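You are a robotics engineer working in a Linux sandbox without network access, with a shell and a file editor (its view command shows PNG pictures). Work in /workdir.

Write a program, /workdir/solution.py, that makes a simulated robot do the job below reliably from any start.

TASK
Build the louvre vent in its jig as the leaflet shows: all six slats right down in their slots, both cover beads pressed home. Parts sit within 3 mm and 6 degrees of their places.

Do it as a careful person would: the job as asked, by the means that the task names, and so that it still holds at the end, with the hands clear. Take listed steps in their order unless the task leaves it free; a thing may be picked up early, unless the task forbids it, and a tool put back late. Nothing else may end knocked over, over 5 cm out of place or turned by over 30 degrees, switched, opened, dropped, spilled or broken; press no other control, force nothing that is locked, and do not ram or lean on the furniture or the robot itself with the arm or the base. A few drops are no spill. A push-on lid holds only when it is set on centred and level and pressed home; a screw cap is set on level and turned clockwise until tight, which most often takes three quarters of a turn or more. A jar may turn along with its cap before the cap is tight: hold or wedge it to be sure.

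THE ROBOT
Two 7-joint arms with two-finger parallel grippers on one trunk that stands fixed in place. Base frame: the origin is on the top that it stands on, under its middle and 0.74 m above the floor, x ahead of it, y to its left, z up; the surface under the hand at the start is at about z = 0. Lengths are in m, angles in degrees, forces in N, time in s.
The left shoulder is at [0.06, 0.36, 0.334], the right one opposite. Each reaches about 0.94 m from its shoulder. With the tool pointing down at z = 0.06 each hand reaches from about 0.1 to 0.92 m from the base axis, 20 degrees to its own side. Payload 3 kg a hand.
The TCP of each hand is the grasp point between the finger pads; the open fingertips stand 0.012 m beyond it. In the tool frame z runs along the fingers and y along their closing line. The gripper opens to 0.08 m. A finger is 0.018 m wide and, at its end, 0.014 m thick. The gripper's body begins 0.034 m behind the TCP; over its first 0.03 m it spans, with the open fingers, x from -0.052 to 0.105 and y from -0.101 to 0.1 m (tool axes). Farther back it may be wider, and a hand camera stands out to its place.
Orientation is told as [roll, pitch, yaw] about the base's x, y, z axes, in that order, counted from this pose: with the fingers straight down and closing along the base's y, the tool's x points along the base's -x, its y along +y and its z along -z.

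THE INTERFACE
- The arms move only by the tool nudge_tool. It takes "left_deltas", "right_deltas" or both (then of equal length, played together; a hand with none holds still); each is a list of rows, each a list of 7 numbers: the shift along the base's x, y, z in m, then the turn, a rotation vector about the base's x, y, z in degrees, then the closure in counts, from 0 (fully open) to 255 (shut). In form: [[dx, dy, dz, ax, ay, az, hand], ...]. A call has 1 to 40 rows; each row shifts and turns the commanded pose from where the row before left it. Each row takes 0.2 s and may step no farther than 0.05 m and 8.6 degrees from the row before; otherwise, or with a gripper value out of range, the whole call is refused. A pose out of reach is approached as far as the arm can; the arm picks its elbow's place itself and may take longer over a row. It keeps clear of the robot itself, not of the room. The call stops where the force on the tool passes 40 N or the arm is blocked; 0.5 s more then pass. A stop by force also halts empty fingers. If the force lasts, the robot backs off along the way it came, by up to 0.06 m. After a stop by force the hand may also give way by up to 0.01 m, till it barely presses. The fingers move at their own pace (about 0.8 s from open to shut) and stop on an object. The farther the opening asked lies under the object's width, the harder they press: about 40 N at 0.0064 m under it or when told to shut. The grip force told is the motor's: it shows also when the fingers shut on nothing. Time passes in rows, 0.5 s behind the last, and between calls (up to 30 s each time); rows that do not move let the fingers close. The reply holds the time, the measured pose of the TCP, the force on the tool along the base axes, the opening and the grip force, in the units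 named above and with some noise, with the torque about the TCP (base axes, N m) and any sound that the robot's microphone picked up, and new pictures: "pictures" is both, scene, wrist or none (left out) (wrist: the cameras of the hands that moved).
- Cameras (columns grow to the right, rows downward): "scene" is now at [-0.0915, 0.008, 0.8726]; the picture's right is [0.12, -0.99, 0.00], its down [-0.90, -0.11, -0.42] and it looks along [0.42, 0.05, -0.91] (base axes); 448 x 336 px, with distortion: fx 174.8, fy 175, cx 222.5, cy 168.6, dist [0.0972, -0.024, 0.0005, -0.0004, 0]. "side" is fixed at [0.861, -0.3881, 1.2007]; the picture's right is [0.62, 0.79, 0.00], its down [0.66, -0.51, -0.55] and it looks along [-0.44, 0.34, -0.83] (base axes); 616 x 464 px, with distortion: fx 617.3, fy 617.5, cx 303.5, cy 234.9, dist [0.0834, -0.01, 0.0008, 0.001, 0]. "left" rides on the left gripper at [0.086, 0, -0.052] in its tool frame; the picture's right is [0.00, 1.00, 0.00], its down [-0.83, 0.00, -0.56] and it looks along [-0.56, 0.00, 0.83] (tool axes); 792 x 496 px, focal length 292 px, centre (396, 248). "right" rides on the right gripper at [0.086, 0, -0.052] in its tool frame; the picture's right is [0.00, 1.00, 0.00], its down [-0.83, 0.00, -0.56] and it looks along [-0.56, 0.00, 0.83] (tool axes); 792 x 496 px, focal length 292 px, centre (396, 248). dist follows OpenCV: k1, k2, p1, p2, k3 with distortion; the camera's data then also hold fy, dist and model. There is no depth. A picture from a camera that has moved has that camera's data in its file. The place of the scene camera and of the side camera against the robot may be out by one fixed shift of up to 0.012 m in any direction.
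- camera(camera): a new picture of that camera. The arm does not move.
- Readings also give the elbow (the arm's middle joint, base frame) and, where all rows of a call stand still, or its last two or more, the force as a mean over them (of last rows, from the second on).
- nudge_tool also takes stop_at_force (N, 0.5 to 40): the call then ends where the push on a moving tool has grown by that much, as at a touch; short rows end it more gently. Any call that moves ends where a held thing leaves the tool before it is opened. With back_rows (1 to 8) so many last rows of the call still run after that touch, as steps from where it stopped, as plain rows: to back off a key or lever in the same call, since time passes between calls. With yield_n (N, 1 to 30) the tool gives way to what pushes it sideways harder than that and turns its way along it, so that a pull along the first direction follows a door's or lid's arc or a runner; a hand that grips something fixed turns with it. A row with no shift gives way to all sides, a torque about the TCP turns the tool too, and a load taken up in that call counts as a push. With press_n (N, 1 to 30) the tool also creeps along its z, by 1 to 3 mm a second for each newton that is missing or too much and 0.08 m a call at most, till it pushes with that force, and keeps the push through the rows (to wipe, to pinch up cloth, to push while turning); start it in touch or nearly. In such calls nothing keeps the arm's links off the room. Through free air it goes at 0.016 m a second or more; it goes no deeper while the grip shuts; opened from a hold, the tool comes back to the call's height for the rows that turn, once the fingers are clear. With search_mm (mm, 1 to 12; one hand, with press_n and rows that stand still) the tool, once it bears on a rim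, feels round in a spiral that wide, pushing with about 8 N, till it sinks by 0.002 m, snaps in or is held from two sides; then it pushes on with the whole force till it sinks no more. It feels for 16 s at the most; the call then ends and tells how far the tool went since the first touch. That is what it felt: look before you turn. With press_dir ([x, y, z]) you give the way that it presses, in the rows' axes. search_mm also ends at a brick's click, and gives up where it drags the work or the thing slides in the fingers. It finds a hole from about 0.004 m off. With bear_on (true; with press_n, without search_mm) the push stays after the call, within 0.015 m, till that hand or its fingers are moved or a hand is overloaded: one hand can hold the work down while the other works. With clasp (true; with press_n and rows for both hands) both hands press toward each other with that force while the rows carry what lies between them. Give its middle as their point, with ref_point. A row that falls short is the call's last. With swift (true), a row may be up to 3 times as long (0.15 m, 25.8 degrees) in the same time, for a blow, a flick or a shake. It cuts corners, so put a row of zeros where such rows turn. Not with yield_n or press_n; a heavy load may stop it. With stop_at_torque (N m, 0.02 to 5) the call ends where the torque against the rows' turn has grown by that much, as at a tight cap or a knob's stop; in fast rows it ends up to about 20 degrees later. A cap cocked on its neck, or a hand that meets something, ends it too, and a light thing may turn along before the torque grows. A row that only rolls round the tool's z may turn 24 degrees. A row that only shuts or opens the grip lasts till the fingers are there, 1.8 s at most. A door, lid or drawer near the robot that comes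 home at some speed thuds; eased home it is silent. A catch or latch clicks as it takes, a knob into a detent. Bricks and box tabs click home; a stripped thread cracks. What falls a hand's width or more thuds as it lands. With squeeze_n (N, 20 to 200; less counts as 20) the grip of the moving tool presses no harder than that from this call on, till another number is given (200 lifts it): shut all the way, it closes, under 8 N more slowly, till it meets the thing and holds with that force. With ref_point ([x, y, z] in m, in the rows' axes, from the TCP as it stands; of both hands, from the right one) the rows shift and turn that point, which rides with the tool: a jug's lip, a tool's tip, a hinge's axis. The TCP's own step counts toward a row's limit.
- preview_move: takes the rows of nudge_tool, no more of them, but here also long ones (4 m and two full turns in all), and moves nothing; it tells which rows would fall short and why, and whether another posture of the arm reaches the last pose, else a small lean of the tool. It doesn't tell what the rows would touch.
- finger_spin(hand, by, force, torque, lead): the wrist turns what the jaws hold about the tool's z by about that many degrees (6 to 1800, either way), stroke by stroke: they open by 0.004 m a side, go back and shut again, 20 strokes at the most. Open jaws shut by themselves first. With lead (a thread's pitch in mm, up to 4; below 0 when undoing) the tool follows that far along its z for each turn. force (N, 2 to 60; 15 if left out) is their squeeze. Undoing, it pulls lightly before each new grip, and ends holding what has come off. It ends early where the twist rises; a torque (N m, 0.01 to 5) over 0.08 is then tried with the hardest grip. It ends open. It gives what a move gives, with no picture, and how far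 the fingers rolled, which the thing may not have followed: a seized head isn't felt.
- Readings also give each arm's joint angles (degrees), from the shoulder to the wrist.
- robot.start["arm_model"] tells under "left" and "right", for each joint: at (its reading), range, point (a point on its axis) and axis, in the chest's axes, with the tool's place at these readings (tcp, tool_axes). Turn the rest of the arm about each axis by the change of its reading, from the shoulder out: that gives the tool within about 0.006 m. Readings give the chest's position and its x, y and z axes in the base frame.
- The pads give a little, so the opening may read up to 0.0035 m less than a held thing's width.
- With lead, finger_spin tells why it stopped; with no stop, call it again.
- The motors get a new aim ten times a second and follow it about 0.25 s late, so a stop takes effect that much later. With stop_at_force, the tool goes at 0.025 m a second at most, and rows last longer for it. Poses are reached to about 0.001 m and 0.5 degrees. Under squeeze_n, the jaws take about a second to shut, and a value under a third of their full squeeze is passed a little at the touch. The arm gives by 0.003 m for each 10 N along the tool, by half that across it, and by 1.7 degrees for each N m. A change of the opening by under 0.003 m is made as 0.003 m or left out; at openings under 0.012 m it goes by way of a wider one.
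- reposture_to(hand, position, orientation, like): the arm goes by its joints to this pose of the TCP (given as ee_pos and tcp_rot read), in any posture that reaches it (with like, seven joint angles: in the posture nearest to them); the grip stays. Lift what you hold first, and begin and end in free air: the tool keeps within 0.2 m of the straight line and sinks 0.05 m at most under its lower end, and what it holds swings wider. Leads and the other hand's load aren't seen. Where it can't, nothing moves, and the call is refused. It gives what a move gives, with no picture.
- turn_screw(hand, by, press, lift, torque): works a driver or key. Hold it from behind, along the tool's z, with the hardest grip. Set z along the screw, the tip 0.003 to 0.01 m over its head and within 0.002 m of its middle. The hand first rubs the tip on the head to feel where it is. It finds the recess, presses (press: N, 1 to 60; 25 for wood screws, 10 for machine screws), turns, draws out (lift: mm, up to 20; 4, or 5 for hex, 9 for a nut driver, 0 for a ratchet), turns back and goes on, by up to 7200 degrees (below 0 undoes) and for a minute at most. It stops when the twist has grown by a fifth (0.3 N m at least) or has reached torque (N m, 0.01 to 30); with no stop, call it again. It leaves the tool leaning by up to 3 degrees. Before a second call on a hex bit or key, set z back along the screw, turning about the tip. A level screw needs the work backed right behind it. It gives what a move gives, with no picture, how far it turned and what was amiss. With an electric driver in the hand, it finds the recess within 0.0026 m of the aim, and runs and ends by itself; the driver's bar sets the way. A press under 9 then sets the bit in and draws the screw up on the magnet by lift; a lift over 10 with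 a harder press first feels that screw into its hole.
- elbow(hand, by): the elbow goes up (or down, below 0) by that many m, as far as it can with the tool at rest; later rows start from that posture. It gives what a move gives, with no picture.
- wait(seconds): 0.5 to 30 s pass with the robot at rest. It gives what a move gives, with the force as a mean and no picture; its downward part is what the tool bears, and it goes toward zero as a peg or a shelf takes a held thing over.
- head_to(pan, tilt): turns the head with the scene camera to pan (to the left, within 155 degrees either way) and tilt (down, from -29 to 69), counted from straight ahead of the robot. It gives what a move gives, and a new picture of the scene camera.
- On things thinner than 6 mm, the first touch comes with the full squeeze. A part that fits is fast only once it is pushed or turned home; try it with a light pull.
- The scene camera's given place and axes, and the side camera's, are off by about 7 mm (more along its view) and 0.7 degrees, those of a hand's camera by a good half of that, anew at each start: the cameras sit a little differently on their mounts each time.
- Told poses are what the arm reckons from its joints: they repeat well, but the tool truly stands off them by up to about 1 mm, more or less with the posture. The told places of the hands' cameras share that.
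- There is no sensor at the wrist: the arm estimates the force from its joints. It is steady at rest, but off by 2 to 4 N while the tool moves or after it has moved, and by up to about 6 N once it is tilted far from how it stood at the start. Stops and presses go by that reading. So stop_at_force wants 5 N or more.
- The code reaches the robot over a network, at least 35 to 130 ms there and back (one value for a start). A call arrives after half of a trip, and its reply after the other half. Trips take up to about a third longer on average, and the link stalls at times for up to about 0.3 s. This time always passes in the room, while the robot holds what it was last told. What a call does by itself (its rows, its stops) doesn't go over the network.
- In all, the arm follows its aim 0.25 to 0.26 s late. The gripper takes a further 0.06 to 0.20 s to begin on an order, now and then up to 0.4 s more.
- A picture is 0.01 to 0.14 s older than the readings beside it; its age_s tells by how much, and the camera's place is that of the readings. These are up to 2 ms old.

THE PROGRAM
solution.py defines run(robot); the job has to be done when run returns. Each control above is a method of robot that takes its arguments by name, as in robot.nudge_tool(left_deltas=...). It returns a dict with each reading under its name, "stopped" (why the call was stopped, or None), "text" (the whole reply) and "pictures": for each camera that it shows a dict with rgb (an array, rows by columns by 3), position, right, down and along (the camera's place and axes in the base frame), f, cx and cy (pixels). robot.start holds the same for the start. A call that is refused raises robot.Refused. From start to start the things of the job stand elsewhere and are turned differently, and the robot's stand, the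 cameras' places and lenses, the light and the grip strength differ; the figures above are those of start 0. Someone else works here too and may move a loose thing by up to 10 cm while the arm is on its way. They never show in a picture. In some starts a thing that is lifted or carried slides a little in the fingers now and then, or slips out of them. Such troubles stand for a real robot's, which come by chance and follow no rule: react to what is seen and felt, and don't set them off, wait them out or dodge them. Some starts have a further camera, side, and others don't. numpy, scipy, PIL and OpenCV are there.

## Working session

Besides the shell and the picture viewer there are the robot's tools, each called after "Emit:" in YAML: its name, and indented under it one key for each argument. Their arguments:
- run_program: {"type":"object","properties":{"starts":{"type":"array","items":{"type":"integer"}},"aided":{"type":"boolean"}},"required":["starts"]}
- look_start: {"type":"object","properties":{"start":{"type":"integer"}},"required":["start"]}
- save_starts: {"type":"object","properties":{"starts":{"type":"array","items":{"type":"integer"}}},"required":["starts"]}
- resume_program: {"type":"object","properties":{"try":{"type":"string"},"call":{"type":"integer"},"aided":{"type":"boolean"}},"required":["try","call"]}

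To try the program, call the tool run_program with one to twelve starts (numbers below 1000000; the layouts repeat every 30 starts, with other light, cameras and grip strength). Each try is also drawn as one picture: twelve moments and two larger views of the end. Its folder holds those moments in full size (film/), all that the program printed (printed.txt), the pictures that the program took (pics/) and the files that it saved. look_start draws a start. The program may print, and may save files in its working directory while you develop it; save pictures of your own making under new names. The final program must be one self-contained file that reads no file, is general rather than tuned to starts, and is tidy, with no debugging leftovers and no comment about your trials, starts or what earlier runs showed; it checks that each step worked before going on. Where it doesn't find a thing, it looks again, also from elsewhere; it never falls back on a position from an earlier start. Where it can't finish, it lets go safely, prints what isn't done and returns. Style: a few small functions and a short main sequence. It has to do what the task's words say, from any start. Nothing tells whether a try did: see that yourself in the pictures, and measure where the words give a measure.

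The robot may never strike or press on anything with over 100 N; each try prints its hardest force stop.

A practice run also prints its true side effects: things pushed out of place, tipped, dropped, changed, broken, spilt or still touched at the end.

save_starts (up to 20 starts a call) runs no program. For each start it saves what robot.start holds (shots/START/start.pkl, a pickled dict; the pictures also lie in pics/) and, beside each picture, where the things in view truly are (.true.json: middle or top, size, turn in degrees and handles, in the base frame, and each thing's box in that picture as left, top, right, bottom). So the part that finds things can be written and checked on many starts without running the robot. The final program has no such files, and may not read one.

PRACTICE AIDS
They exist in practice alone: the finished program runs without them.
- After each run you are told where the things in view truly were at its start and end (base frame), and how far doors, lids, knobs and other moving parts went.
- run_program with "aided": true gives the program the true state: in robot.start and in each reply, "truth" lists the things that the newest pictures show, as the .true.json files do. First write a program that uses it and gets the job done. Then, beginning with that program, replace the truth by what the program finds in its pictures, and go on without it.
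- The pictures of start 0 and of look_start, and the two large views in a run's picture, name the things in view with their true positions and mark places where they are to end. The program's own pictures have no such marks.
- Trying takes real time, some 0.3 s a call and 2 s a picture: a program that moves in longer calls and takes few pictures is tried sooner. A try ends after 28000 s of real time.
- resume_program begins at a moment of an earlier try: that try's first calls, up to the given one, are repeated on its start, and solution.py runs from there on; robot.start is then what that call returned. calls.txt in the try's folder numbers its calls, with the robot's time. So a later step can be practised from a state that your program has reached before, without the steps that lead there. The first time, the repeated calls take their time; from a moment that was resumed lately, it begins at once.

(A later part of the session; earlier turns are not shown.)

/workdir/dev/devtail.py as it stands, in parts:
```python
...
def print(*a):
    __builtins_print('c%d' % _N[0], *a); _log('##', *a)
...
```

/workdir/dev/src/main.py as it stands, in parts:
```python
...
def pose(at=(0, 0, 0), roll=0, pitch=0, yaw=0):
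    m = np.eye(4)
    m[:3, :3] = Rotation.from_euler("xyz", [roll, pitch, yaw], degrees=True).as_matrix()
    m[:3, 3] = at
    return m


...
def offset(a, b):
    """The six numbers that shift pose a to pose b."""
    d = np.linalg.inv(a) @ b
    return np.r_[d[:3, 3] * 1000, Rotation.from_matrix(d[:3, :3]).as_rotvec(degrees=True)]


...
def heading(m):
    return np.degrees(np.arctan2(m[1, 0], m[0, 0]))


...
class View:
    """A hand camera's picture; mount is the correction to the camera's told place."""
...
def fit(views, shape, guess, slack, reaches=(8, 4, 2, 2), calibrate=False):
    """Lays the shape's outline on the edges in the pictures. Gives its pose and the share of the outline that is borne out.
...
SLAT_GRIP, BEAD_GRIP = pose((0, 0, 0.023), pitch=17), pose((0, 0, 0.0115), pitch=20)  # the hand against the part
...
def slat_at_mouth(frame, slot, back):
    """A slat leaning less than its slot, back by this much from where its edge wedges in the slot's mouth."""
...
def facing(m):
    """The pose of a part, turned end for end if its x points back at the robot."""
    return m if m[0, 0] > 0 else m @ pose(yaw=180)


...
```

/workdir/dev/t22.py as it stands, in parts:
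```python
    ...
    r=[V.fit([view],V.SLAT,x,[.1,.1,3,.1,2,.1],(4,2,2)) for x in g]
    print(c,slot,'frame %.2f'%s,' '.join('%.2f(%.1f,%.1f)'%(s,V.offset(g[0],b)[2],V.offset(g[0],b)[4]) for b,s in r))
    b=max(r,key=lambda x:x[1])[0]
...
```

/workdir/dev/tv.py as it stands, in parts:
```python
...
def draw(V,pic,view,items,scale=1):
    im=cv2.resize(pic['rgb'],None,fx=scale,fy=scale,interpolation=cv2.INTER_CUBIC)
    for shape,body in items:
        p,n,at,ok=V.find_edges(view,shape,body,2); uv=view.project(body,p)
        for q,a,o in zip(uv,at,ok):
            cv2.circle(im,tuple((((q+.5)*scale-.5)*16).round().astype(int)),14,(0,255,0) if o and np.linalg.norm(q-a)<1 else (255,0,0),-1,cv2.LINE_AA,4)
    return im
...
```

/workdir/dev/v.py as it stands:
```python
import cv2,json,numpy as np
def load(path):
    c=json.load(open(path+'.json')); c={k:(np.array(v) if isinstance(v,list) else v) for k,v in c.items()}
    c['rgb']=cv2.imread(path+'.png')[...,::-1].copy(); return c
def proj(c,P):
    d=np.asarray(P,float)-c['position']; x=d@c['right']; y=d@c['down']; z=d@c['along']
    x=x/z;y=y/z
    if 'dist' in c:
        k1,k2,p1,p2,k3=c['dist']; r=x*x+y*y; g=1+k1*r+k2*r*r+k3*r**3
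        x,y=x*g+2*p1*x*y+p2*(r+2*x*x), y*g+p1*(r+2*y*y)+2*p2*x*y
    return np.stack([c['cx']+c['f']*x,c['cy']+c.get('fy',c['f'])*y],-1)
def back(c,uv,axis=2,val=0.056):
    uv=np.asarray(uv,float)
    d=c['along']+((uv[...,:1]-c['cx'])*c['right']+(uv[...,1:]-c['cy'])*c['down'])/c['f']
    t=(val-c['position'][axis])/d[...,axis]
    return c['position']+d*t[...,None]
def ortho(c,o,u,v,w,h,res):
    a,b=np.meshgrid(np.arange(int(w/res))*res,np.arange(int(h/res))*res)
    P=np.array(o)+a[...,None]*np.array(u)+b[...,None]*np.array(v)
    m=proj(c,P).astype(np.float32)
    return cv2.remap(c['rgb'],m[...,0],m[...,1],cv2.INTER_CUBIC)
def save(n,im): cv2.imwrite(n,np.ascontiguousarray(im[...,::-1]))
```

Emit:
run_program:
  starts: [521,522,523,524,525,526,527,528,529,530,531,532]
  aided: false

```text
start 521: the program ran to its end; ended at 358 s after 180 calls; force stops 0; side effects: none; picture: runs/060_start521/film.png
truly, at the start (base frame, m): louvre slat middle [0.36, 0.265, 0.043], turned -90.0 degrees; louvre slat middle [0.36, 0.315, 0.043], turned -90.0 degrees; louvre slat middle [0.36, 0.365, 0.043], turned -90.0 degrees; louvre slat middle [0.36, -0.125, 0.043], turned -90.0 degrees; louvre slat middle [0.36, -0.175, 0.043], turned -90.0 degrees; louvre slat middle [0.36, -0.225, 0.043], turned -90.0 degrees; cover bead middle [0.36, -0.3, 0.033], turned 0.0 degrees; cover bead middle [0.36, 0.44, 0.033], turned 0.0 degrees; louvre vent leaflet middle [0.636, 0.035, 0.133], turned -94.0 degrees; louvre frame middle [0.36, 0.07, 0.038], turned -90.0 degrees
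truly, at the end (base frame, m): louvre slat middle [0.361, 0.144, 0.039], turned -90.0 degrees; louvre slat middle [0.361, 0.115, 0.039], turned -90.0 degrees; louvre slat middle [0.361, 0.086, 0.039], turned -90.0 degrees; louvre slat middle [0.36, 0.057, 0.039], turned -90.0 degrees; louvre slat middle [0.361, 0.028, 0.039], turned -90.0 degrees; louvre slat middle [0.361, -0.001, 0.039], turned -90.0 degrees; cover bead middle [0.287, 0.071, 0.057], turned 90.0 degrees; cover bead middle [0.435, 0.071, 0.057], turned -90.0 degrees; blue buffing cloth middle [0.351, 0.605, 0.018], its own corners [[0.242, 0.576, 0.001], [0.35, 0.602, 0.001], [0.471, 0.672, 0.001], [0.374, 0.541, 0.001]], 26% lying open

start 522: the program ran to its end; ended at 350 s after 174 calls; force stops 0; side effects: none; picture: runs/060_start522/film.png
truly, at the start (base frame, m): louvre slat middle [0.36, 0.265, 0.043], turned -90.0 degrees; louvre slat middle [0.36, 0.315, 0.043], turned -90.0 degrees; louvre slat middle [0.36, 0.365, 0.043], turned -90.0 degrees; louvre slat middle [0.36, -0.125, 0.043], turned -90.0 degrees; louvre slat middle [0.36, -0.175, 0.043], turned -90.0 degrees; louvre slat middle [0.36, -0.225, 0.043], turned -90.0 degrees; cover bead middle [0.36, -0.3, 0.033], turned 0.0 degrees; cover bead middle [0.36, 0.44, 0.033], turned 0.0 degrees; louvre vent leaflet middle [0.632, 0.158, 0.133], turned -87.0 degrees; louvre frame middle [0.36, 0.07, 0.038], turned -90.0 degrees; louvre vent kit board middle [0.36, 0.07, 0.018], turned -90.0 degrees
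truly, at the end (base frame, m): louvre slat middle [0.359, 0.144, 0.039], turned -90.0 degrees; louvre slat middle [0.359, 0.115, 0.039], turned -90.0 degrees; louvre slat middle [0.36, 0.086, 0.039], turned -90.0 degrees; louvre slat middle [0.36, 0.057, 0.039], turned -90.0 degrees; louvre slat middle [0.361, 0.028, 0.039], turned -90.0 degrees; louvre slat middle [0.36, -0.001, 0.039], turned -90.0 degrees; cover bead middle [0.286, 0.069, 0.057], turned 90.0 degrees; cover bead middle [0.434, 0.07, 0.057], turned -90.0 degrees; blue buffing cloth middle [0.351, 0.605, 0.018], its own corners [[0.242, 0.576, 0.001], [0.35, 0.602, 0.001], [0.471, 0.672, 0.001], [0.374, 0.541, 0.001]], 26% lying open; louvre vent leaflet middle [0.632, 0.158, 0.133], turned -87.0 degrees

start 523: the program ran to its end; ended at 628 s after 270 calls; force stops 0; side effects: none; picture: runs/060_start523/film.png
truly, at the start (base frame, m): louvre slat middle [0.36, 0.115, 0.043], turned -90.0 degrees; louvre slat middle [0.36, 0.165, 0.043], turned -90.0 degrees; louvre slat middle [0.36, 0.215, 0.043], turned -90.0 degrees; louvre slat middle [0.36, -0.275, 0.043], turned -90.0 degrees; louvre slat middle [0.36, -0.325, 0.043], turned -90.0 degrees; louvre slat middle [0.36, -0.375, 0.043], turned -90.0 degrees; cover bead middle [0.36, -0.45, 0.033], turned 0.0 degrees; cover bead middle [0.36, 0.29, 0.033], turned 0.0 degrees; louvre vent leaflet middle [0.64, -0.111, 0.133], turned -91.0 degrees; louvre frame middle [0.36, -0.08, 0.038], turned -90.0 degrees; louvre vent kit board middle [0.36, -0.08, 0.018], turned -90.0 degrees
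truly, at the end (base frame, m): louvre slat middle [0.361, -0.006, 0.039], turned -91.0 degrees; louvre slat middle [0.36, -0.035, 0.039], turned -91.0 degrees; louvre slat middle [0.36, -0.064, 0.039], turned -91.0 degrees; louvre slat middle [0.36, -0.093, 0.039], turned -91.0 degrees; louvre slat middle [0.36, -0.122, 0.039], turned -91.0 degrees; louvre slat middle [0.359, -0.151, 0.039], turned -91.0 degrees; cover bead middle [0.286, -0.079, 0.057], turned 89.0 degrees; cover bead middle [0.434, -0.081, 0.057], turned -91.0 degrees; blue buffing cloth middle [0.351, 0.455, 0.018], its own corners [[0.242, 0.426, 0.001], [0.35, 0.452, 0.001], [0.471, 0.522, 0.001], [0.374, 0.391, 0.001]], 26% lying open
fit_slat: the slat does not enter its slot
fit_slat: the slat does not enter its slot
fit_slat: the slat does not enter its slot

start 524: the program ran to its end; ended at 352 s after 174 calls; force stops 0; side effects: none; picture: runs/060_start524/film.png
truly, at the start (base frame, m): louvre slat middle [0.36, 0.315, 0.043], turned -90.0 degrees; louvre slat middle [0.36, 0.365, 0.043], turned -90.0 degrees; louvre slat middle [0.36, 0.415, 0.043], turned -90.0 degrees; louvre slat middle [0.36, -0.075, 0.043], turned -90.0 degrees; louvre slat middle [0.36, -0.125, 0.043], turned -90.0 degrees; louvre slat middle [0.36, -0.175, 0.043], turned -90.0 degrees; cover bead middle [0.36, -0.25, 0.033], turned 0.0 degrees; cover bead middle [0.36, 0.49, 0.033], turned 0.0 degrees; louvre vent leaflet middle [0.641, 0.068, 0.133], turned -93.0 degrees; louvre frame middle [0.36, 0.12, 0.038], turned -90.0 degrees; louvre vent kit board middle [0.36, 0.12, 0.018], turned -90.0 degrees
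truly, at the end (base frame, m): louvre slat middle [0.36, 0.194, 0.039], turned -90.0 degrees; louvre slat middle [0.36, 0.165, 0.039], turned -90.0 degrees; louvre slat middle [0.36, 0.136, 0.039], turned -90.0 degrees; louvre slat middle [0.36, 0.107, 0.039], turned -90.0 degrees; louvre slat middle [0.36, 0.078, 0.039], turned -90.0 degrees; louvre slat middle [0.36, 0.049, 0.039], turned -90.0 degrees; cover bead middle [0.286, 0.12, 0.057], turned 90.0 degrees; cover bead middle [0.434, 0.121, 0.057], turned -90.0 degrees; blue buffing cloth middle [0.351, 0.655, 0.018], its own corners [[0.242, 0.626, 0.001], [0.35, 0.652, 0.001], [0.471, 0.722, 0.001], [0.374, 0.591, 0.001]], 26% lying open; louvre frame middle [0.36, 0.121, 0.038], turned -90.0 degrees

start 525: the program ran to its end; ended at 488 s after 204 calls; force stops 0; side effects: none; picture: runs/060_start525/film.png
truly, at the start (base frame, m): louvre slat middle [0.31, 0.215, 0.043], turned -90.0 degrees; louvre slat middle [0.31, 0.265, 0.043], turned -90.0 degrees; louvre slat middle [0.31, 0.315, 0.043], turned -90.0 degrees; louvre slat middle [0.31, -0.175, 0.043], turned -90.0 degrees; louvre slat middle [0.31, -0.225, 0.043], turned -90.0 degrees; louvre slat middle [0.31, -0.275, 0.043], turned -90.0 degrees; cover bead middle [0.31, -0.35, 0.033], turned 0.0 degrees; cover bead middle [0.31, 0.39, 0.033], turned 0.0 degrees; louvre vent leaflet middle [0.569, -0.016, 0.133], turned -87.0 degrees; louvre frame middle [0.31, 0.02, 0.038], turned -90.0 degrees
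truly, at the end (base frame, m): louvre slat middle [0.309, 0.094, 0.039], turned -90.0 degrees; louvre slat middle [0.309, 0.065, 0.039], turned -90.0 degrees; louvre slat middle [0.31, 0.036, 0.039], turned -90.0 degrees; louvre slat middle [0.31, 0.007, 0.039], turned -90.0 degrees; louvre slat middle [0.31, -0.022, 0.039], turned -90.0 degrees; louvre slat middle [0.31, -0.051, 0.039], turned -90.0 degrees; cover bead middle [0.236, 0.019, 0.057], turned 90.0 degrees; cover bead middle [0.384, 0.02, 0.057], turned -90.0 degrees; blue buffing cloth middle [0.301, 0.555, 0.018], its own corners [[0.192, 0.526, 0.001], [0.3, 0.552, 0.001], [0.421, 0.622, 0.001], [0.324, 0.491, 0.001]], 26% lying open
fit_bead: the fingers did not close on the part

start 526: the program ran to its end; ended at 881 s after 307 calls; force stops 0; side effects: none; picture: runs/060_start526/film.png
truly, at the start (base frame, m): louvre slat middle [0.31, 0.215, 0.043], turned -90.0 degrees; louvre slat middle [0.31, 0.265, 0.043], turned -90.0 degrees; louvre slat middle [0.31, 0.315, 0.043], turned -90.0 degrees; louvre slat middle [0.31, -0.175, 0.043], turned -90.0 degrees; louvre slat middle [0.31, -0.225, 0.043], turned -90.0 degrees; louvre slat middle [0.31, -0.275, 0.043], turned -90.0 degrees; cover bead middle [0.31, -0.35, 0.033], turned 0.0 degrees; cover bead middle [0.31, 0.39, 0.033], turned 0.0 degrees; louvre vent leaflet middle [0.567, 0.05, 0.133], turned -93.0 degrees
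truly, at the end (base frame, m): louvre slat middle [0.31, 0.094, 0.039], turned -90.0 degrees; louvre slat middle [0.31, 0.036, 0.039], turned -90.0 degrees; louvre slat middle [0.31, 0.065, 0.039], turned -90.0 degrees; louvre slat middle [0.31, 0.007, 0.039], turned -90.0 degrees; louvre slat middle [0.311, -0.022, 0.039], turned -90.0 degrees; louvre slat middle [0.31, -0.051, 0.039], turned -90.0 degrees; cover bead middle [0.236, 0.02, 0.057], turned 90.0 degrees; cover bead middle [0.384, 0.02, 0.057], turned -90.0 degrees; blue buffing cloth middle [0.301, 0.555, 0.018], its own corners [[0.192, 0.526, 0.001], [0.3, 0.552, 0.001], [0.421, 0.622, 0.001], [0.324, 0.491, 0.001]], 26% lying open
fit_slat: the part has slipped
fit_slat: no upright slat is to be seen
fit_bead: the part has slipped
fit_bead: the part has slipped

start 527: the program ran to its end; ended at 472 s after 207 calls; force stops 0; side effects: none; picture: runs/060_start527/film.png
truly, at the start (base frame, m): louvre slat middle [0.36, 0.265, 0.043], turned -90.0 degrees; louvre slat middle [0.36, 0.315, 0.043], turned -90.0 degrees; louvre slat middle [0.36, 0.365, 0.043], turned -90.0 degrees; louvre slat middle [0.36, -0.125, 0.043], turned -90.0 degrees; louvre slat middle [0.36, -0.175, 0.043], turned -90.0 degrees; louvre slat middle [0.36, -0.225, 0.043], turned -90.0 degrees; cover bead middle [0.36, -0.3, 0.033], turned 0.0 degrees; cover bead middle [0.36, 0.44, 0.033], turned 0.0 degrees; louvre vent leaflet middle [0.622, 0.041, 0.133], turned -90.0 degrees
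truly, at the end (base frame, m): louvre slat middle [0.359, 0.143, 0.039], turned -90.0 degrees; louvre slat middle [0.359, 0.114, 0.039], turned -90.0 degrees; louvre slat middle [0.36, 0.085, 0.039], turned -90.0 degrees; louvre slat middle [0.36, 0.056, 0.039], turned -90.0 degrees; louvre slat middle [0.36, 0.027, 0.039], turned -90.0 degrees; louvre slat middle [0.36, -0.002, 0.039], turned -90.0 degrees; cover bead middle [0.285, 0.069, 0.057], turned 90.0 degrees; cover bead middle [0.433, 0.07, 0.057], turned -90.0 degrees; blue buffing cloth middle [0.351, 0.605, 0.018], its own corners [[0.242, 0.576, 0.001], [0.35, 0.602, 0.001], [0.471, 0.672, 0.001], [0.374, 0.541, 0.001]], 26% lying open
fit_bead: the fingers did not close on the part

start 528: the program ran to its end; ended at 353 s after 174 calls; force stops 1, the hardest at 50 N; side effects: none; picture: runs/060_start528/film.png
truly, at the start (base frame, m): louvre slat middle [0.36, 0.115, 0.043], turned -90.0 degrees; louvre slat middle [0.36, 0.165, 0.043], turned -90.0 degrees; louvre slat middle [0.36, 0.215, 0.043], turned -90.0 degrees; louvre slat middle [0.36, -0.275, 0.043], turned -90.0 degrees; louvre slat middle [0.36, -0.325, 0.043], turned -90.0 degrees; louvre slat middle [0.36, -0.375, 0.043], turned -90.0 degrees; cover bead middle [0.36, -0.45, 0.033], turned 0.0 degrees; cover bead middle [0.36, 0.29, 0.033], turned 0.0 degrees; louvre vent leaflet middle [0.616, -0.107, 0.133], turned -87.0 degrees; louvre frame middle [0.36, -0.08, 0.038], turned -90.0 degrees; louvre vent kit board middle [0.36, -0.08, 0.018], turned -90.0 degrees
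truly, at the end (base frame, m): louvre slat middle [0.36, -0.006, 0.039], turned -90.0 degrees; louvre slat middle [0.36, -0.035, 0.039], turned -90.0 degrees; louvre slat middle [0.36, -0.064, 0.039], turned -90.0 degrees; louvre slat middle [0.36, -0.093, 0.039], turned -90.0 degrees; louvre slat middle [0.36, -0.122, 0.039], turned -90.0 degrees; louvre slat middle [0.36, -0.151, 0.039], turned -90.0 degrees; cover bead middle [0.286, -0.08, 0.057], turned 90.0 degrees; cover bead middle [0.434, -0.08, 0.057], turned -90.0 degrees; blue buffing cloth middle [0.351, 0.455, 0.018], its own corners [[0.242, 0.426, 0.001], [0.35, 0.452, 0.001], [0.471, 0.522, 0.001], [0.374, 0.391, 0.001]], 26% lying open

start 529: the program ran to its end; ended at 335 s after 179 calls; force stops 0; side effects: none; picture: runs/060_start529/film.png
truly, at the start (base frame, m): louvre slat middle [0.31, 0.215, 0.043], turned -90.0 degrees; louvre slat middle [0.31, 0.265, 0.043], turned -90.0 degrees; louvre slat middle [0.31, 0.315, 0.043], turned -90.0 degrees; louvre slat middle [0.31, -0.175, 0.043], turned -90.0 degrees; louvre slat middle [0.31, -0.225, 0.043], turned -90.0 degrees; louvre slat middle [0.31, -0.275, 0.043], turned -90.0 degrees; cover bead middle [0.31, -0.35, 0.033], turned 0.0 degrees; cover bead middle [0.31, 0.39, 0.033], turned 0.0 degrees; louvre vent leaflet middle [0.58, 0.085, 0.133], turned -89.0 degrees; louvre frame middle [0.31, 0.02, 0.038], turned -90.0 degrees
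truly, at the end (base frame, m): louvre slat middle [0.31, 0.094, 0.039], turned -90.0 degrees; louvre slat middle [0.31, 0.065, 0.039], turned -90.0 degrees; louvre slat middle [0.31, 0.036, 0.039], turned -90.0 degrees; louvre slat middle [0.31, 0.007, 0.039], turned -90.0 degrees; louvre slat middle [0.31, -0.022, 0.039], turned -90.0 degrees; louvre slat middle [0.31, -0.051, 0.039], turned -90.0 degrees; cover bead middle [0.236, 0.021, 0.057], turned 90.0 degrees; cover bead middle [0.384, 0.021, 0.057], turned -90.0 degrees; blue buffing cloth middle [0.301, 0.555, 0.018], its own corners [[0.192, 0.526, 0.001], [0.3, 0.552, 0.001], [0.421, 0.622, 0.001], [0.324, 0.491, 0.001]], 26% lying open

start 530: the program ran to its end; ended at 374 s after 172 calls; force stops 0; side effects: none; picture: runs/060_start530/film.png
truly, at the start (base frame, m): louvre slat middle [0.36, 0.315, 0.043], turned -90.0 degrees; louvre slat middle [0.36, 0.365, 0.043], turned -90.0 degrees; louvre slat middle [0.36, 0.415, 0.043], turned -90.0 degrees; louvre slat middle [0.36, -0.075, 0.043], turned -90.0 degrees; louvre slat middle [0.36, -0.125, 0.043], turned -90.0 degrees; louvre slat middle [0.36, -0.175, 0.043], turned -90.0 degrees; cover bead middle [0.36, -0.25, 0.033], turned 0.0 degrees; cover bead middle [0.36, 0.49, 0.033], turned 0.0 degrees; louvre vent leaflet middle [0.625, 0.147, 0.133], turned -89.0 degrees; blue buffing cloth middle [0.351, 0.655, 0.018], its own corners [[0.242, 0.626, 0.001], [0.35, 0.652, 0.001], [0.471, 0.722, 0.001], [0.374, 0.591, 0.001]], 26% lying open; louvre frame middle [0.36, 0.12, 0.038], turned -90.0 degrees; louvre vent kit board middle [0.36, 0.12, 0.018], turned -90.0 degrees
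truly, at the end (base frame, m): louvre slat middle [0.36, 0.194, 0.039], turned -90.0 degrees; louvre slat middle [0.36, 0.165, 0.039], turned -90.0 degrees; louvre slat middle [0.36, 0.136, 0.039], turned -90.0 degrees; louvre slat middle [0.36, 0.107, 0.039], turned -90.0 degrees; louvre slat middle [0.36, 0.078, 0.039], turned -90.0 degrees; louvre slat middle [0.36, 0.049, 0.039], turned -90.0 degrees; cover bead middle [0.286, 0.121, 0.057], turned 90.0 degrees; cover bead middle [0.434, 0.121, 0.057], turned -90.0 degrees; blue buffing cloth middle [0.351, 0.655, 0.018], its own corners [[0.242, 0.626, 0.001], [0.35, 0.652, 0.001], [0.471, 0.722, 0.001], [0.374, 0.591, 0.001]], 26% lying open; louvre vent leaflet middle [0.625, 0.147, 0.133], turned -89.0 degrees; louvre frame middle [0.36, 0.121, 0.038], turned -90.0 degrees

start 531: the program ran to its end; ended at 363 s after 176 calls; force stops 0; side effects: none; picture: runs/060_start531/film.png
truly, at the start (base frame, m): louvre slat middle [0.31, 0.215, 0.043], turned -90.0 degrees; louvre slat middle [0.31, 0.265, 0.043], turned -90.0 degrees; louvre slat middle [0.31, 0.315, 0.043], turned -90.0 degrees; louvre slat middle [0.31, -0.175, 0.043], turned -90.0 degrees; louvre slat middle [0.31, -0.225, 0.043], turned -90.0 degrees; louvre slat middle [0.31, -0.275, 0.043], turned -90.0 degrees; cover bead middle [0.31, -0.35, 0.033], turned 0.0 degrees; cover bead middle [0.31, 0.39, 0.033], turned 0.0 degrees; louvre vent leaflet middle [0.574, -0.019, 0.133], turned -86.0 degrees; louvre frame middle [0.31, 0.02, 0.038], turned -90.0 degrees; louvre vent kit board middle [0.31, 0.02, 0.018], turned -90.0 degrees
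truly, at the end (base frame, m): louvre slat middle [0.31, 0.094, 0.039], turned -90.0 degrees; louvre slat middle [0.31, 0.065, 0.039], turned -90.0 degrees; louvre slat middle [0.31, 0.037, 0.039], turned -90.0 degrees; louvre slat middle [0.31, 0.008, 0.039], turned -90.0 degrees; louvre slat middle [0.31, -0.021, 0.039], turned -90.0 degrees; louvre slat middle [0.31, -0.05, 0.039], turned -90.0 degrees; cover bead middle [0.236, 0.021, 0.057], turned 90.0 degrees; cover bead middle [0.384, 0.021, 0.057], turned -90.0 degrees; blue buffing cloth middle [0.301, 0.555, 0.018], its own corners [[0.192, 0.526, 0.001], [0.3, 0.552, 0.001], [0.421, 0.622, 0.001], [0.324, 0.491, 0.001]], 26% lying open

start 532: the program ran to its end; ended at 346 s after 174 calls; force stops 0; side effects: none; picture: runs/060_start532/film.png
truly, at the start (base frame, m): louvre slat middle [0.31, 0.215, 0.043], turned -90.0 degrees; louvre slat middle [0.31, 0.265, 0.043], turned -90.0 degrees; louvre slat middle [0.31, 0.315, 0.043], turned -90.0 degrees; louvre slat middle [0.31, -0.175, 0.043], turned -90.0 degrees; louvre slat middle [0.31, -0.225, 0.043], turned -90.0 degrees; louvre slat middle [0.31, -0.275, 0.043], turned -90.0 degrees; cover bead middle [0.31, -0.35, 0.033], turned 0.0 degrees; cover bead middle [0.31, 0.39, 0.033], turned 0.0 degrees; louvre vent leaflet middle [0.569, -0.029, 0.133], turned -92.0 degrees; louvre frame middle [0.31, 0.02, 0.038], turned -90.0 degrees; louvre vent kit board middle [0.31, 0.02, 0.018], turned -90.0 degrees
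truly, at the end (base frame, m): louvre slat middle [0.31, 0.094, 0.039], turned -90.0 degrees; louvre slat middle [0.31, 0.065, 0.039], turned -90.0 degrees; louvre slat middle [0.31, 0.036, 0.039], turned -90.0 degrees; louvre slat middle [0.31, 0.007, 0.039], turned -90.0 degrees; louvre slat middle [0.31, -0.022, 0.039], turned -90.0 degrees; louvre slat middle [0.31, -0.051, 0.039], turned -90.0 degrees; cover bead middle [0.236, 0.02, 0.057], turned 90.0 degrees; cover bead middle [0.384, 0.02, 0.057], turned -90.0 degrees; blue buffing cloth middle [0.301, 0.555, 0.018], its own corners [[0.192, 0.526, 0.001], [0.3, 0.552, 0.001], [0.421, 0.622, 0.001], [0.324, 0.491, 0.001]], 26% lying open
```

```bash
cd /workdir/runs; for s in 523 525 527 528; do echo $s; ls 060_start$s/pics | grep png | grep -v ^000 | sed 's/.png//; s/_left/L/; s/_right/R/' | tr '\n' ' '; echo; done; awk '{d=$2-p; p=$2; if ($1>125) printf "%s:%.1f ",$1,d}' 060_start528/calls.txt
```

```text
523
008R 010R 011R 012R 014R 015R 020L 022L 023L 024L 026L 027L 029L 030L 031L 038L 046L 054L 055L 057L 058L 064L 073L 074L 076L 077L 083L 092L 097R 098R 099R 105R 125R 126R 127R 129R 130R 131R 133R 134R 139R 160R 161R 162R 163R 164R 165R 167R 168R 173R 183R 184R 185R 186R 192R 209R 210R 211R 212R 213R 215R 217R 218R 223R 231R 232R 233R 234R 239R 247R 248R 249R 253L 254L 255L 256L 257L 259L 260L 261L 262L 263L 264L 271L 274L 285R 286R 287R 288R 289R 291R 292R 299R 303R 
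525
008R 010R 011R 012R 014R 015R 021L 022L 024L 025L 026L 028L 029L 031L 032L 039L 050L 052L 053L 054L 061L 070L 071L 073L 074L 081L 089L 094R 096R 097R 103R 111R 112R 113R 115R 120R 129R 130R 131R 132R 138R 146R 147R 148R 153L 154L 155L 156L 157L 159L 160L 161L 162L 163L 170L 173L 185R 186R 187R 188R 189R 191R 192R 200R 202R 203R 204R 205R 207R 208R 220R 222R 223R 224R 226R 227R 234R 237R 
527
008R 010R 011R 012R 014R 015R 021L 022L 024L 025L 026L 028L 029L 031L 032L 039L 047L 049L 050L 051L 058L 067L 069L 070L 071L 078L 086L 091R 093R 094R 100R 108R 109R 110R 112R 118R 126R 127R 128R 129R 135R 143R 144R 145R 150L 151L 152L 153L 155L 156L 157L 158L 159L 160L 170L 171L 173L 174L 175L 177L 178L 191L 192L 193L 194L 195L 196L 203L 208L 220R 221R 223R 224R 225R 226R 227R 233R 238R 
528
008R 010R 011R 012R 014R 015R 020L 022L 023L 024L 026L 027L 029L 030L 031L 038L 049L 050L 052L 053L 059L 068L 070L 071L 072L 079L 087L 092R 094R 095R 101R 109R 110R 111R 113R 119R 127R 128R 129R 130R 136R 144R 145R 146R 151L 152L 153L 154L 156L 157L 158L 159L 160L 161L 168L 172L 183R 184R 186R 187R 188R 189R 190R 197R 200R 
126:3.4 127:1.8 128:1.4 129:2.4 130:2.0 131:1.6 132:2.2 133:2.6 134:1.2 135:2.0 136:2.0 137:3.4 138:0.9 139:3.0 140:1.0 141:1.1 142:1.4 143:1.2 144:1.1 145:5.5 146:1.4 147:1.2 148:1.4 149:4.2 150:4.1 151:3.5 152:1.8 153:1.6 154:2.1 155:2.0 156:1.6 157:24.4 158:2.8 159:1.2 160:2.0 161:2.0 162:3.4 163:0.9 164:3.0 165:1.0 166:1.2 167:1.4 168:1.2 169:1.0 170:4.2 171:1.4 172:1.0 173:1.4 174:3.1 
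```

View /workdir/runs/060_start526/film.png

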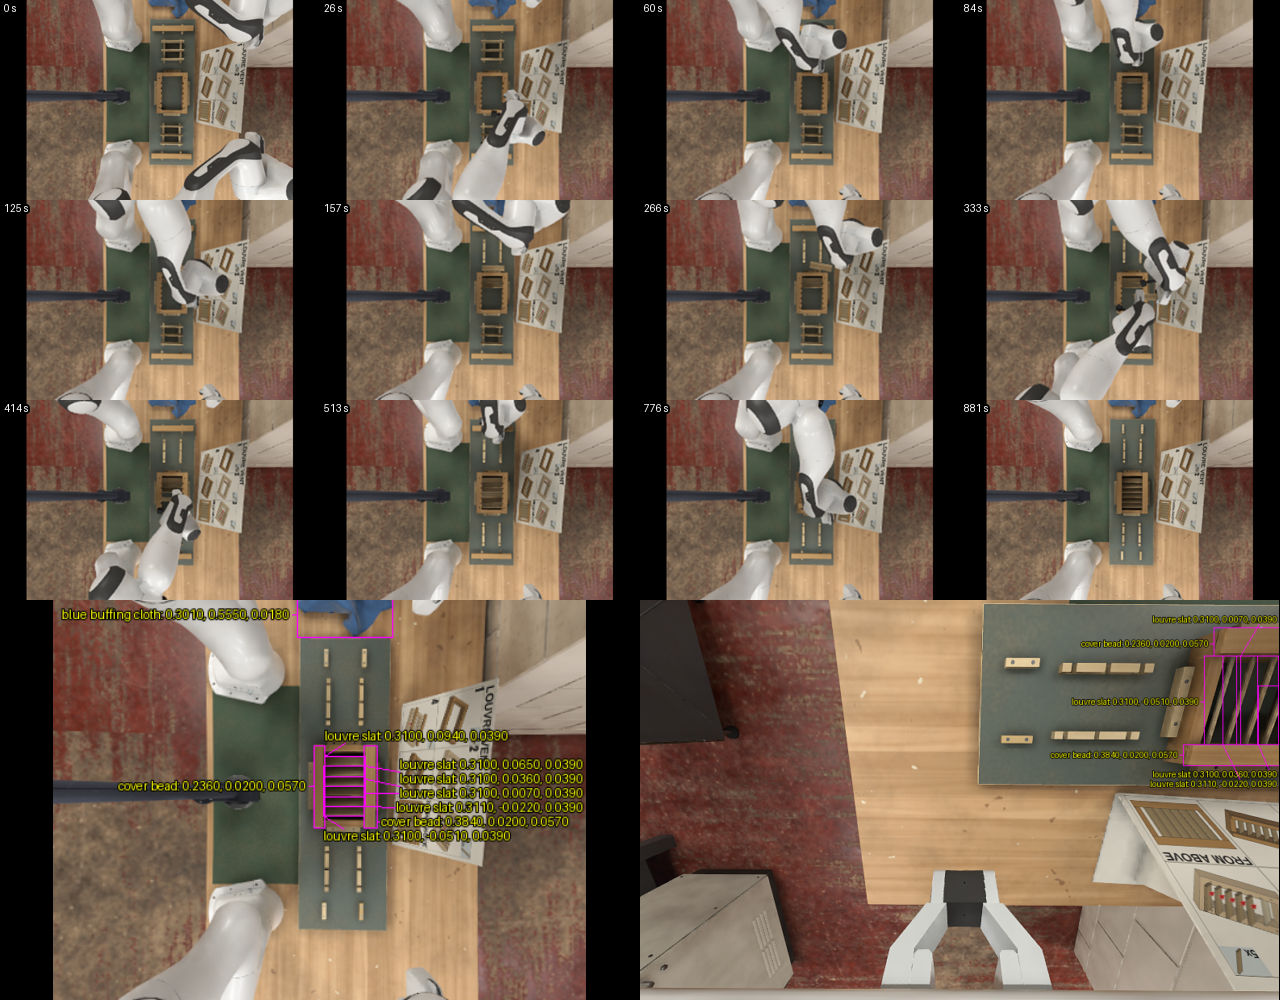

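View /workdir/runs/060_start525/film.png

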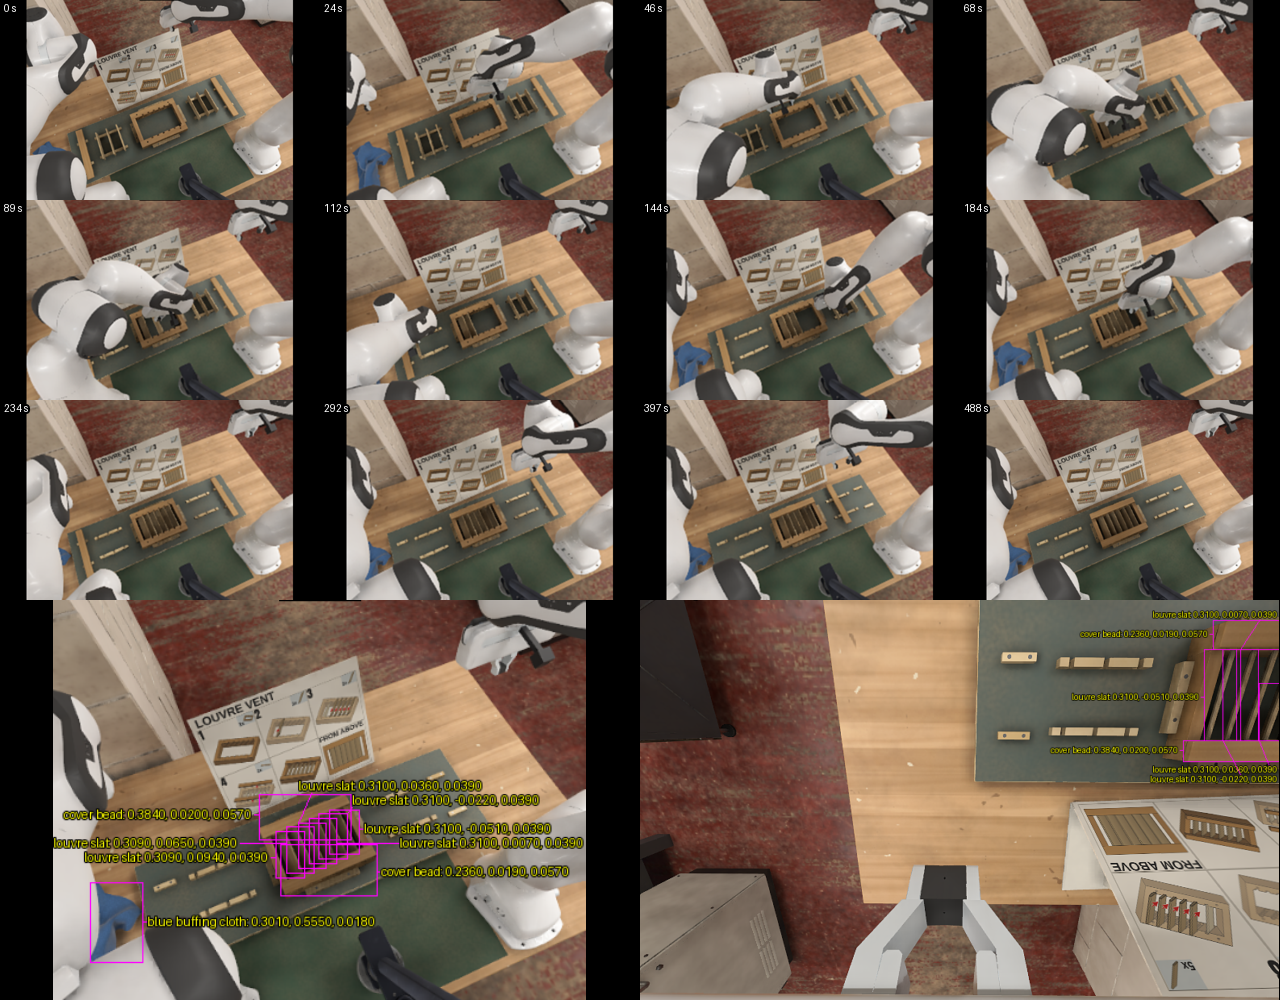

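```bash
cd /workdir/dev; python3 - <<'EOF'
from tv import *
L=[('525','192_right'),('525','200_right'),('525','208_right'),('527','160_left'),('527','170_left'),('527','178_left'),('523','105_right'),('523','139_right'),('523','192_right')]
ims=[]
for s,p in L:
    im=cv2.resize(load('/workdir/runs/060_start%s/pics/%s'%(s,p))['rgb'],None,fx=.7,fy=.7,interpolation=cv2.INTER_AREA); cv2.putText(im,s+':'+p,(5,20),0,.6,(255,255,0),2); ims.append(im)
save('t.png',np.vstack([np.hstack(ims[i:i+3]) for i in (0,3,6)]))
EOF
```

```text
(no output)
```

View /workdir/dev/t.png

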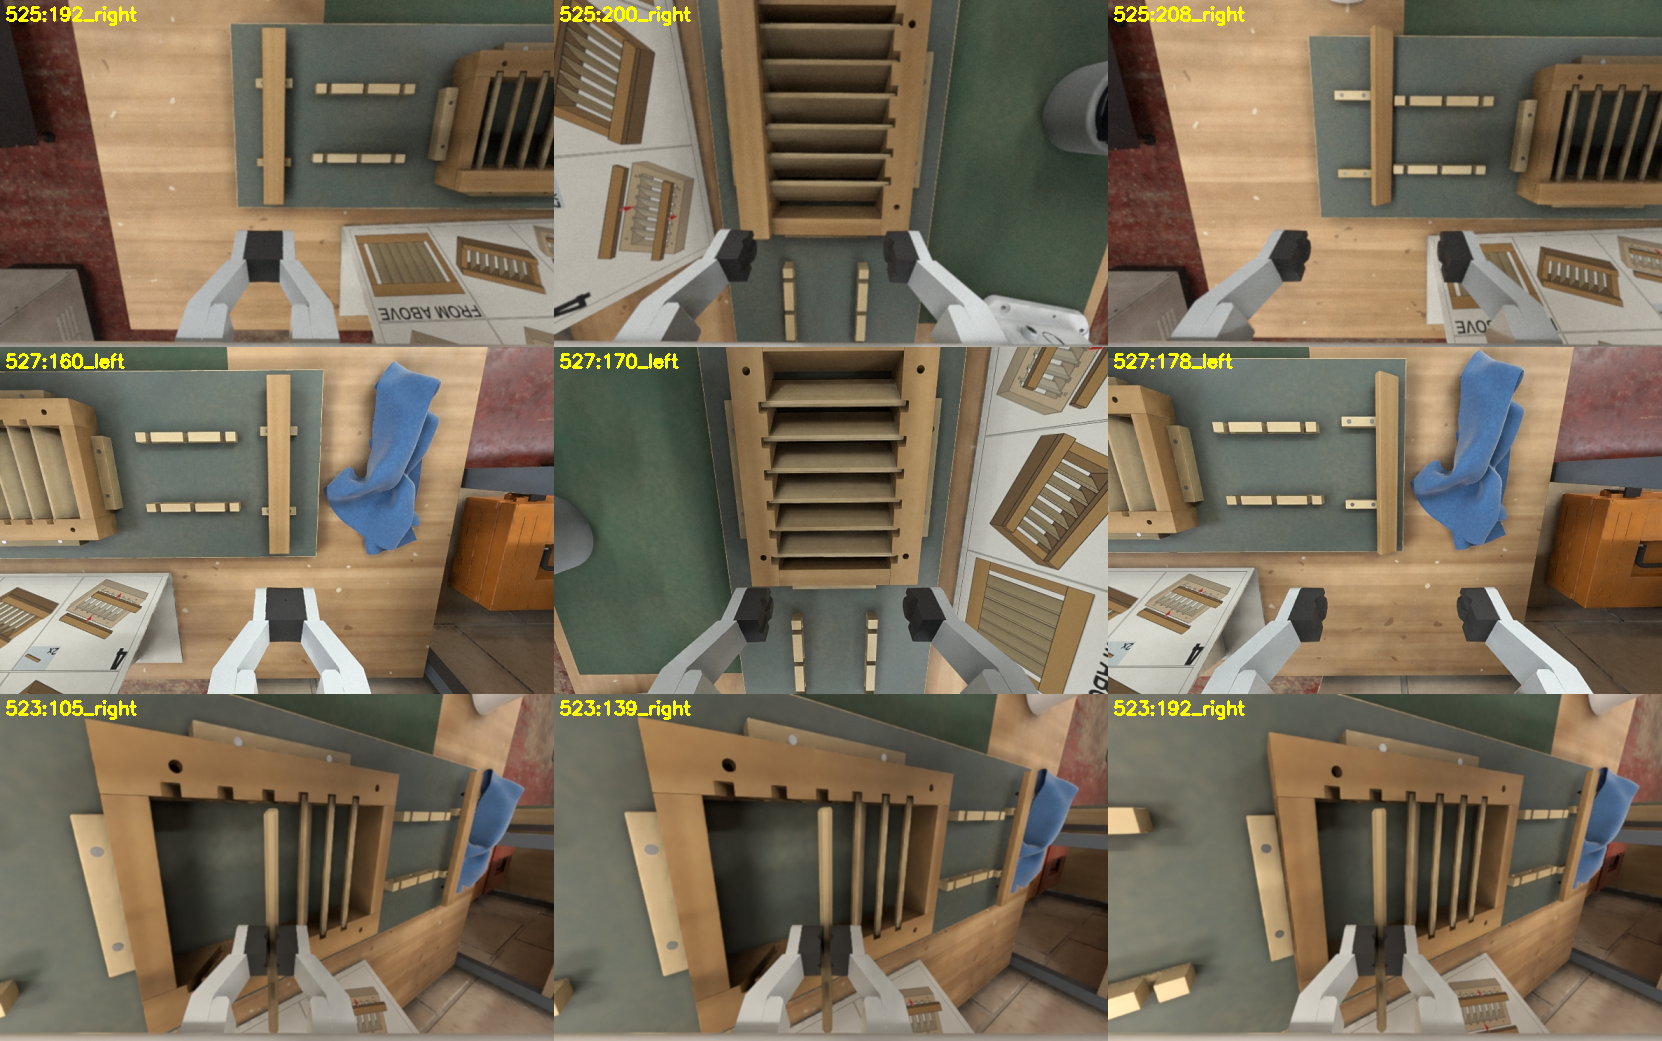

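```bash
cd /workdir/dev; cat > t23.py <<'EOF'
from tv import *
import main as V
d='/workdir/runs/060_start523/pics/'
mount=np.zeros(6)
views=[V.View(load(d+'%03d_right'%c),mount) for c in (10,11,12,14,15)]
frame=V.pose((0.36,-0.08,V.FRAME_TOP))
for k in range(1,6):
    flat=V.pose((*frame[:2,3],V.FRAME_TOP),yaw=V.heading(frame))
    frame,s=V.fit(views[:k],V.FRAME,flat,[8,8,1,.1,.1,2],(14,8,4,2,2),calibrate=True)
print(frame[:3,3],V.heading(frame),s,mount)
cam=V.pose((0.086,0,-0.052)); 
ims=[]
for c,slot in ((105,3),(139,3),(173,3),(192,4),(223,4),(239,5)):
    pic=load(d+'%03d_right'%c); view=V.View(pic,mount)
    f,s=V.fit([view],V.FRAME,frame,[2,2,1,.03,.03,.5],(12,6,3,2))
    g=V.pose((0.014,0.0004,0.012))@V.facing(V.slat_at_mouth(f,slot,0.016))@V.SLAT_GRIP@V.pose(pitch=3)@np.linalg.inv(V.SLAT_GRIP)
    out=[]
    for sl in ([0.1,2,0.7,0.3,0.1,0.3],[5,2,5,.3,5,.3],[5,2,.5,.3,.1,.3]):
        b,sup=V.fit([view],V.SLAT,g,sl,(10,5,2,2)); out.append('%.2f %s'%(sup,V.offset(g,b).round(1)))
    print(c,slot,'frame %.2f'%s,(f[:2,3]*1000).round(1),round(V.heading(f),2),' | '.join(out))
    im=draw(V,pic,view,[(V.SLAT,g)],2)[180:992,600:960]; cv2.putText(im,str(c),(5,20),0,.7,(255,255,0),2); ims.append(im)
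save('t.png',np.hstack(ims))
EOF
python3 t23.py;  awk '{d=$2-p; p=$2; if ($1>72 && $1<200) printf "%s:%.1f ",$1,d}' ../runs/060_start523/calls.txt
```

```text
[ 0.36 -0.08  0.06] -0.01399029062796472 0.9718875502008032 [ 2.82  1.91 -3.91  0.16 -0.24  0.12]
105 3 frame 0.99 [359.  -78.5] -0.02 1.00 [ 0.   0.1 -0.2 -0.1 -0.   0.2] | 1.00 [ 0.1  0.  -2.  -0.1 -0.3  0.2] | 1.00 [ 0.1  0.1 -0.1 -0.1 -0.   0.2]
139 3 frame 0.99 [359.6 -79.2] -0.03 1.00 [-0.   0.1 -0.2 -0.1 -0.   0.1] | 1.00 [-0.1  0.1 -3.3 -0.1 -0.4  0.1] | 1.00 [-0.1  0.1 -0.1 -0.1 -0.   0.1]
173 3 frame 0.99 [359.8 -79.7] -0.01 1.00 [-0.   0.4 -0.2 -0.1  0.   0.1] | 1.00 [-0.2  0.3 -2.8 -0.1 -0.4  0. ] | 1.00 [-0.2  0.4 -0.1 -0.1 -0.   0.1]
192 4 frame 0.99 [358.9 -79.2] -0.27 0.74 [ 0.   0.4 -0.1 -0.2 -0.  -0. ] | 1.00 [ 0.3  0.3 -4.4 -0.1 -1.  -0. ] | 0.72 [ 0.3  0.3 -0.  -0.1 -0.   0.1]
223 4 frame 0.98 [358.9 -79.4] -0.64 1.00 [ 0.1  0.1 -0.1 -0.1 -0.   0.1] | 1.00 [ 0.3  0.  -0.7 -0.1 -0.2  0.1] | 1.00 [ 0.3  0.1 -0.1 -0.1 -0.   0.1]
239 5 frame 0.92 [358.9 -78.9] -0.6 1.00 [-0.1 -0.2  0.2 -0.1  0.   0. ] | 1.00 [-0.3 -0.1  3.  -0.1 -0.3  0.1] | 1.00 [-0.2 -0.2  0.1 -0.  -0.   0. ]
73:1.5 74:1.2 75:4.1 76:3.0 77:2.2 78:1.4 79:1.7 80:2.7 81:1.2 82:1.9 83:1.8 84:0.9 85:3.4 86:0.8 87:2.5 88:0.8 89:0.7 90:2.5 91:1.2 92:1.2 93:1.3 94:1.6 95:2.7 96:1.0 97:2.0 98:1.4 99:1.7 100:1.9 101:1.4 102:2.7 103:2.0 104:1.4 105:25.6 106:2.4 107:1.4 108:1.6 109:2.6 110:1.2 111:1.9 112:1.8 113:0.8 114:3.6 115:0.8 116:2.3 117:0.9 118:0.8 119:2.2 120:1.2 121:0.8 122:1.1 123:1.4 124:1.6 125:2.5 126:1.0 127:1.9 128:1.4 129:1.7 130:2.0 131:1.4 132:2.6 133:2.0 134:1.6 135:26.5 136:2.4 137:1.4 138:1.7 139:2.6 140:1.1 141:2.0 142:1.8 143:0.8 144:3.7 145:0.8 146:2.7 147:1.1 148:1.0 149:1.0 150:1.4 151:1.7 152:1.5 153:2.1 154:1.2 155:1.4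 156:2.8 157:1.0 158:1.9 159:1.8 160:0.9 161:3.1 162:0.8 163:2.3 164:0.7 165:2.1 166:1.2 167:1.2 168:1.3 169:1.6 170:2.4 171:1.0 172:2.0 173:1.3 174:1.4 175:2.0 176:1.2 177:2.8 178:2.0 179:1.4 180:28.4 181:2.2 182:1.2 183:1.4 184:2.6 185:1.0 186:2.0 187:1.7 188:0.9 189:3.9 190:1.1 191:1.0 192:1.0 193:1.3 194:1.8 195:1.4 196:2.1 197:1.4 198:1.8 199:2.7 
```

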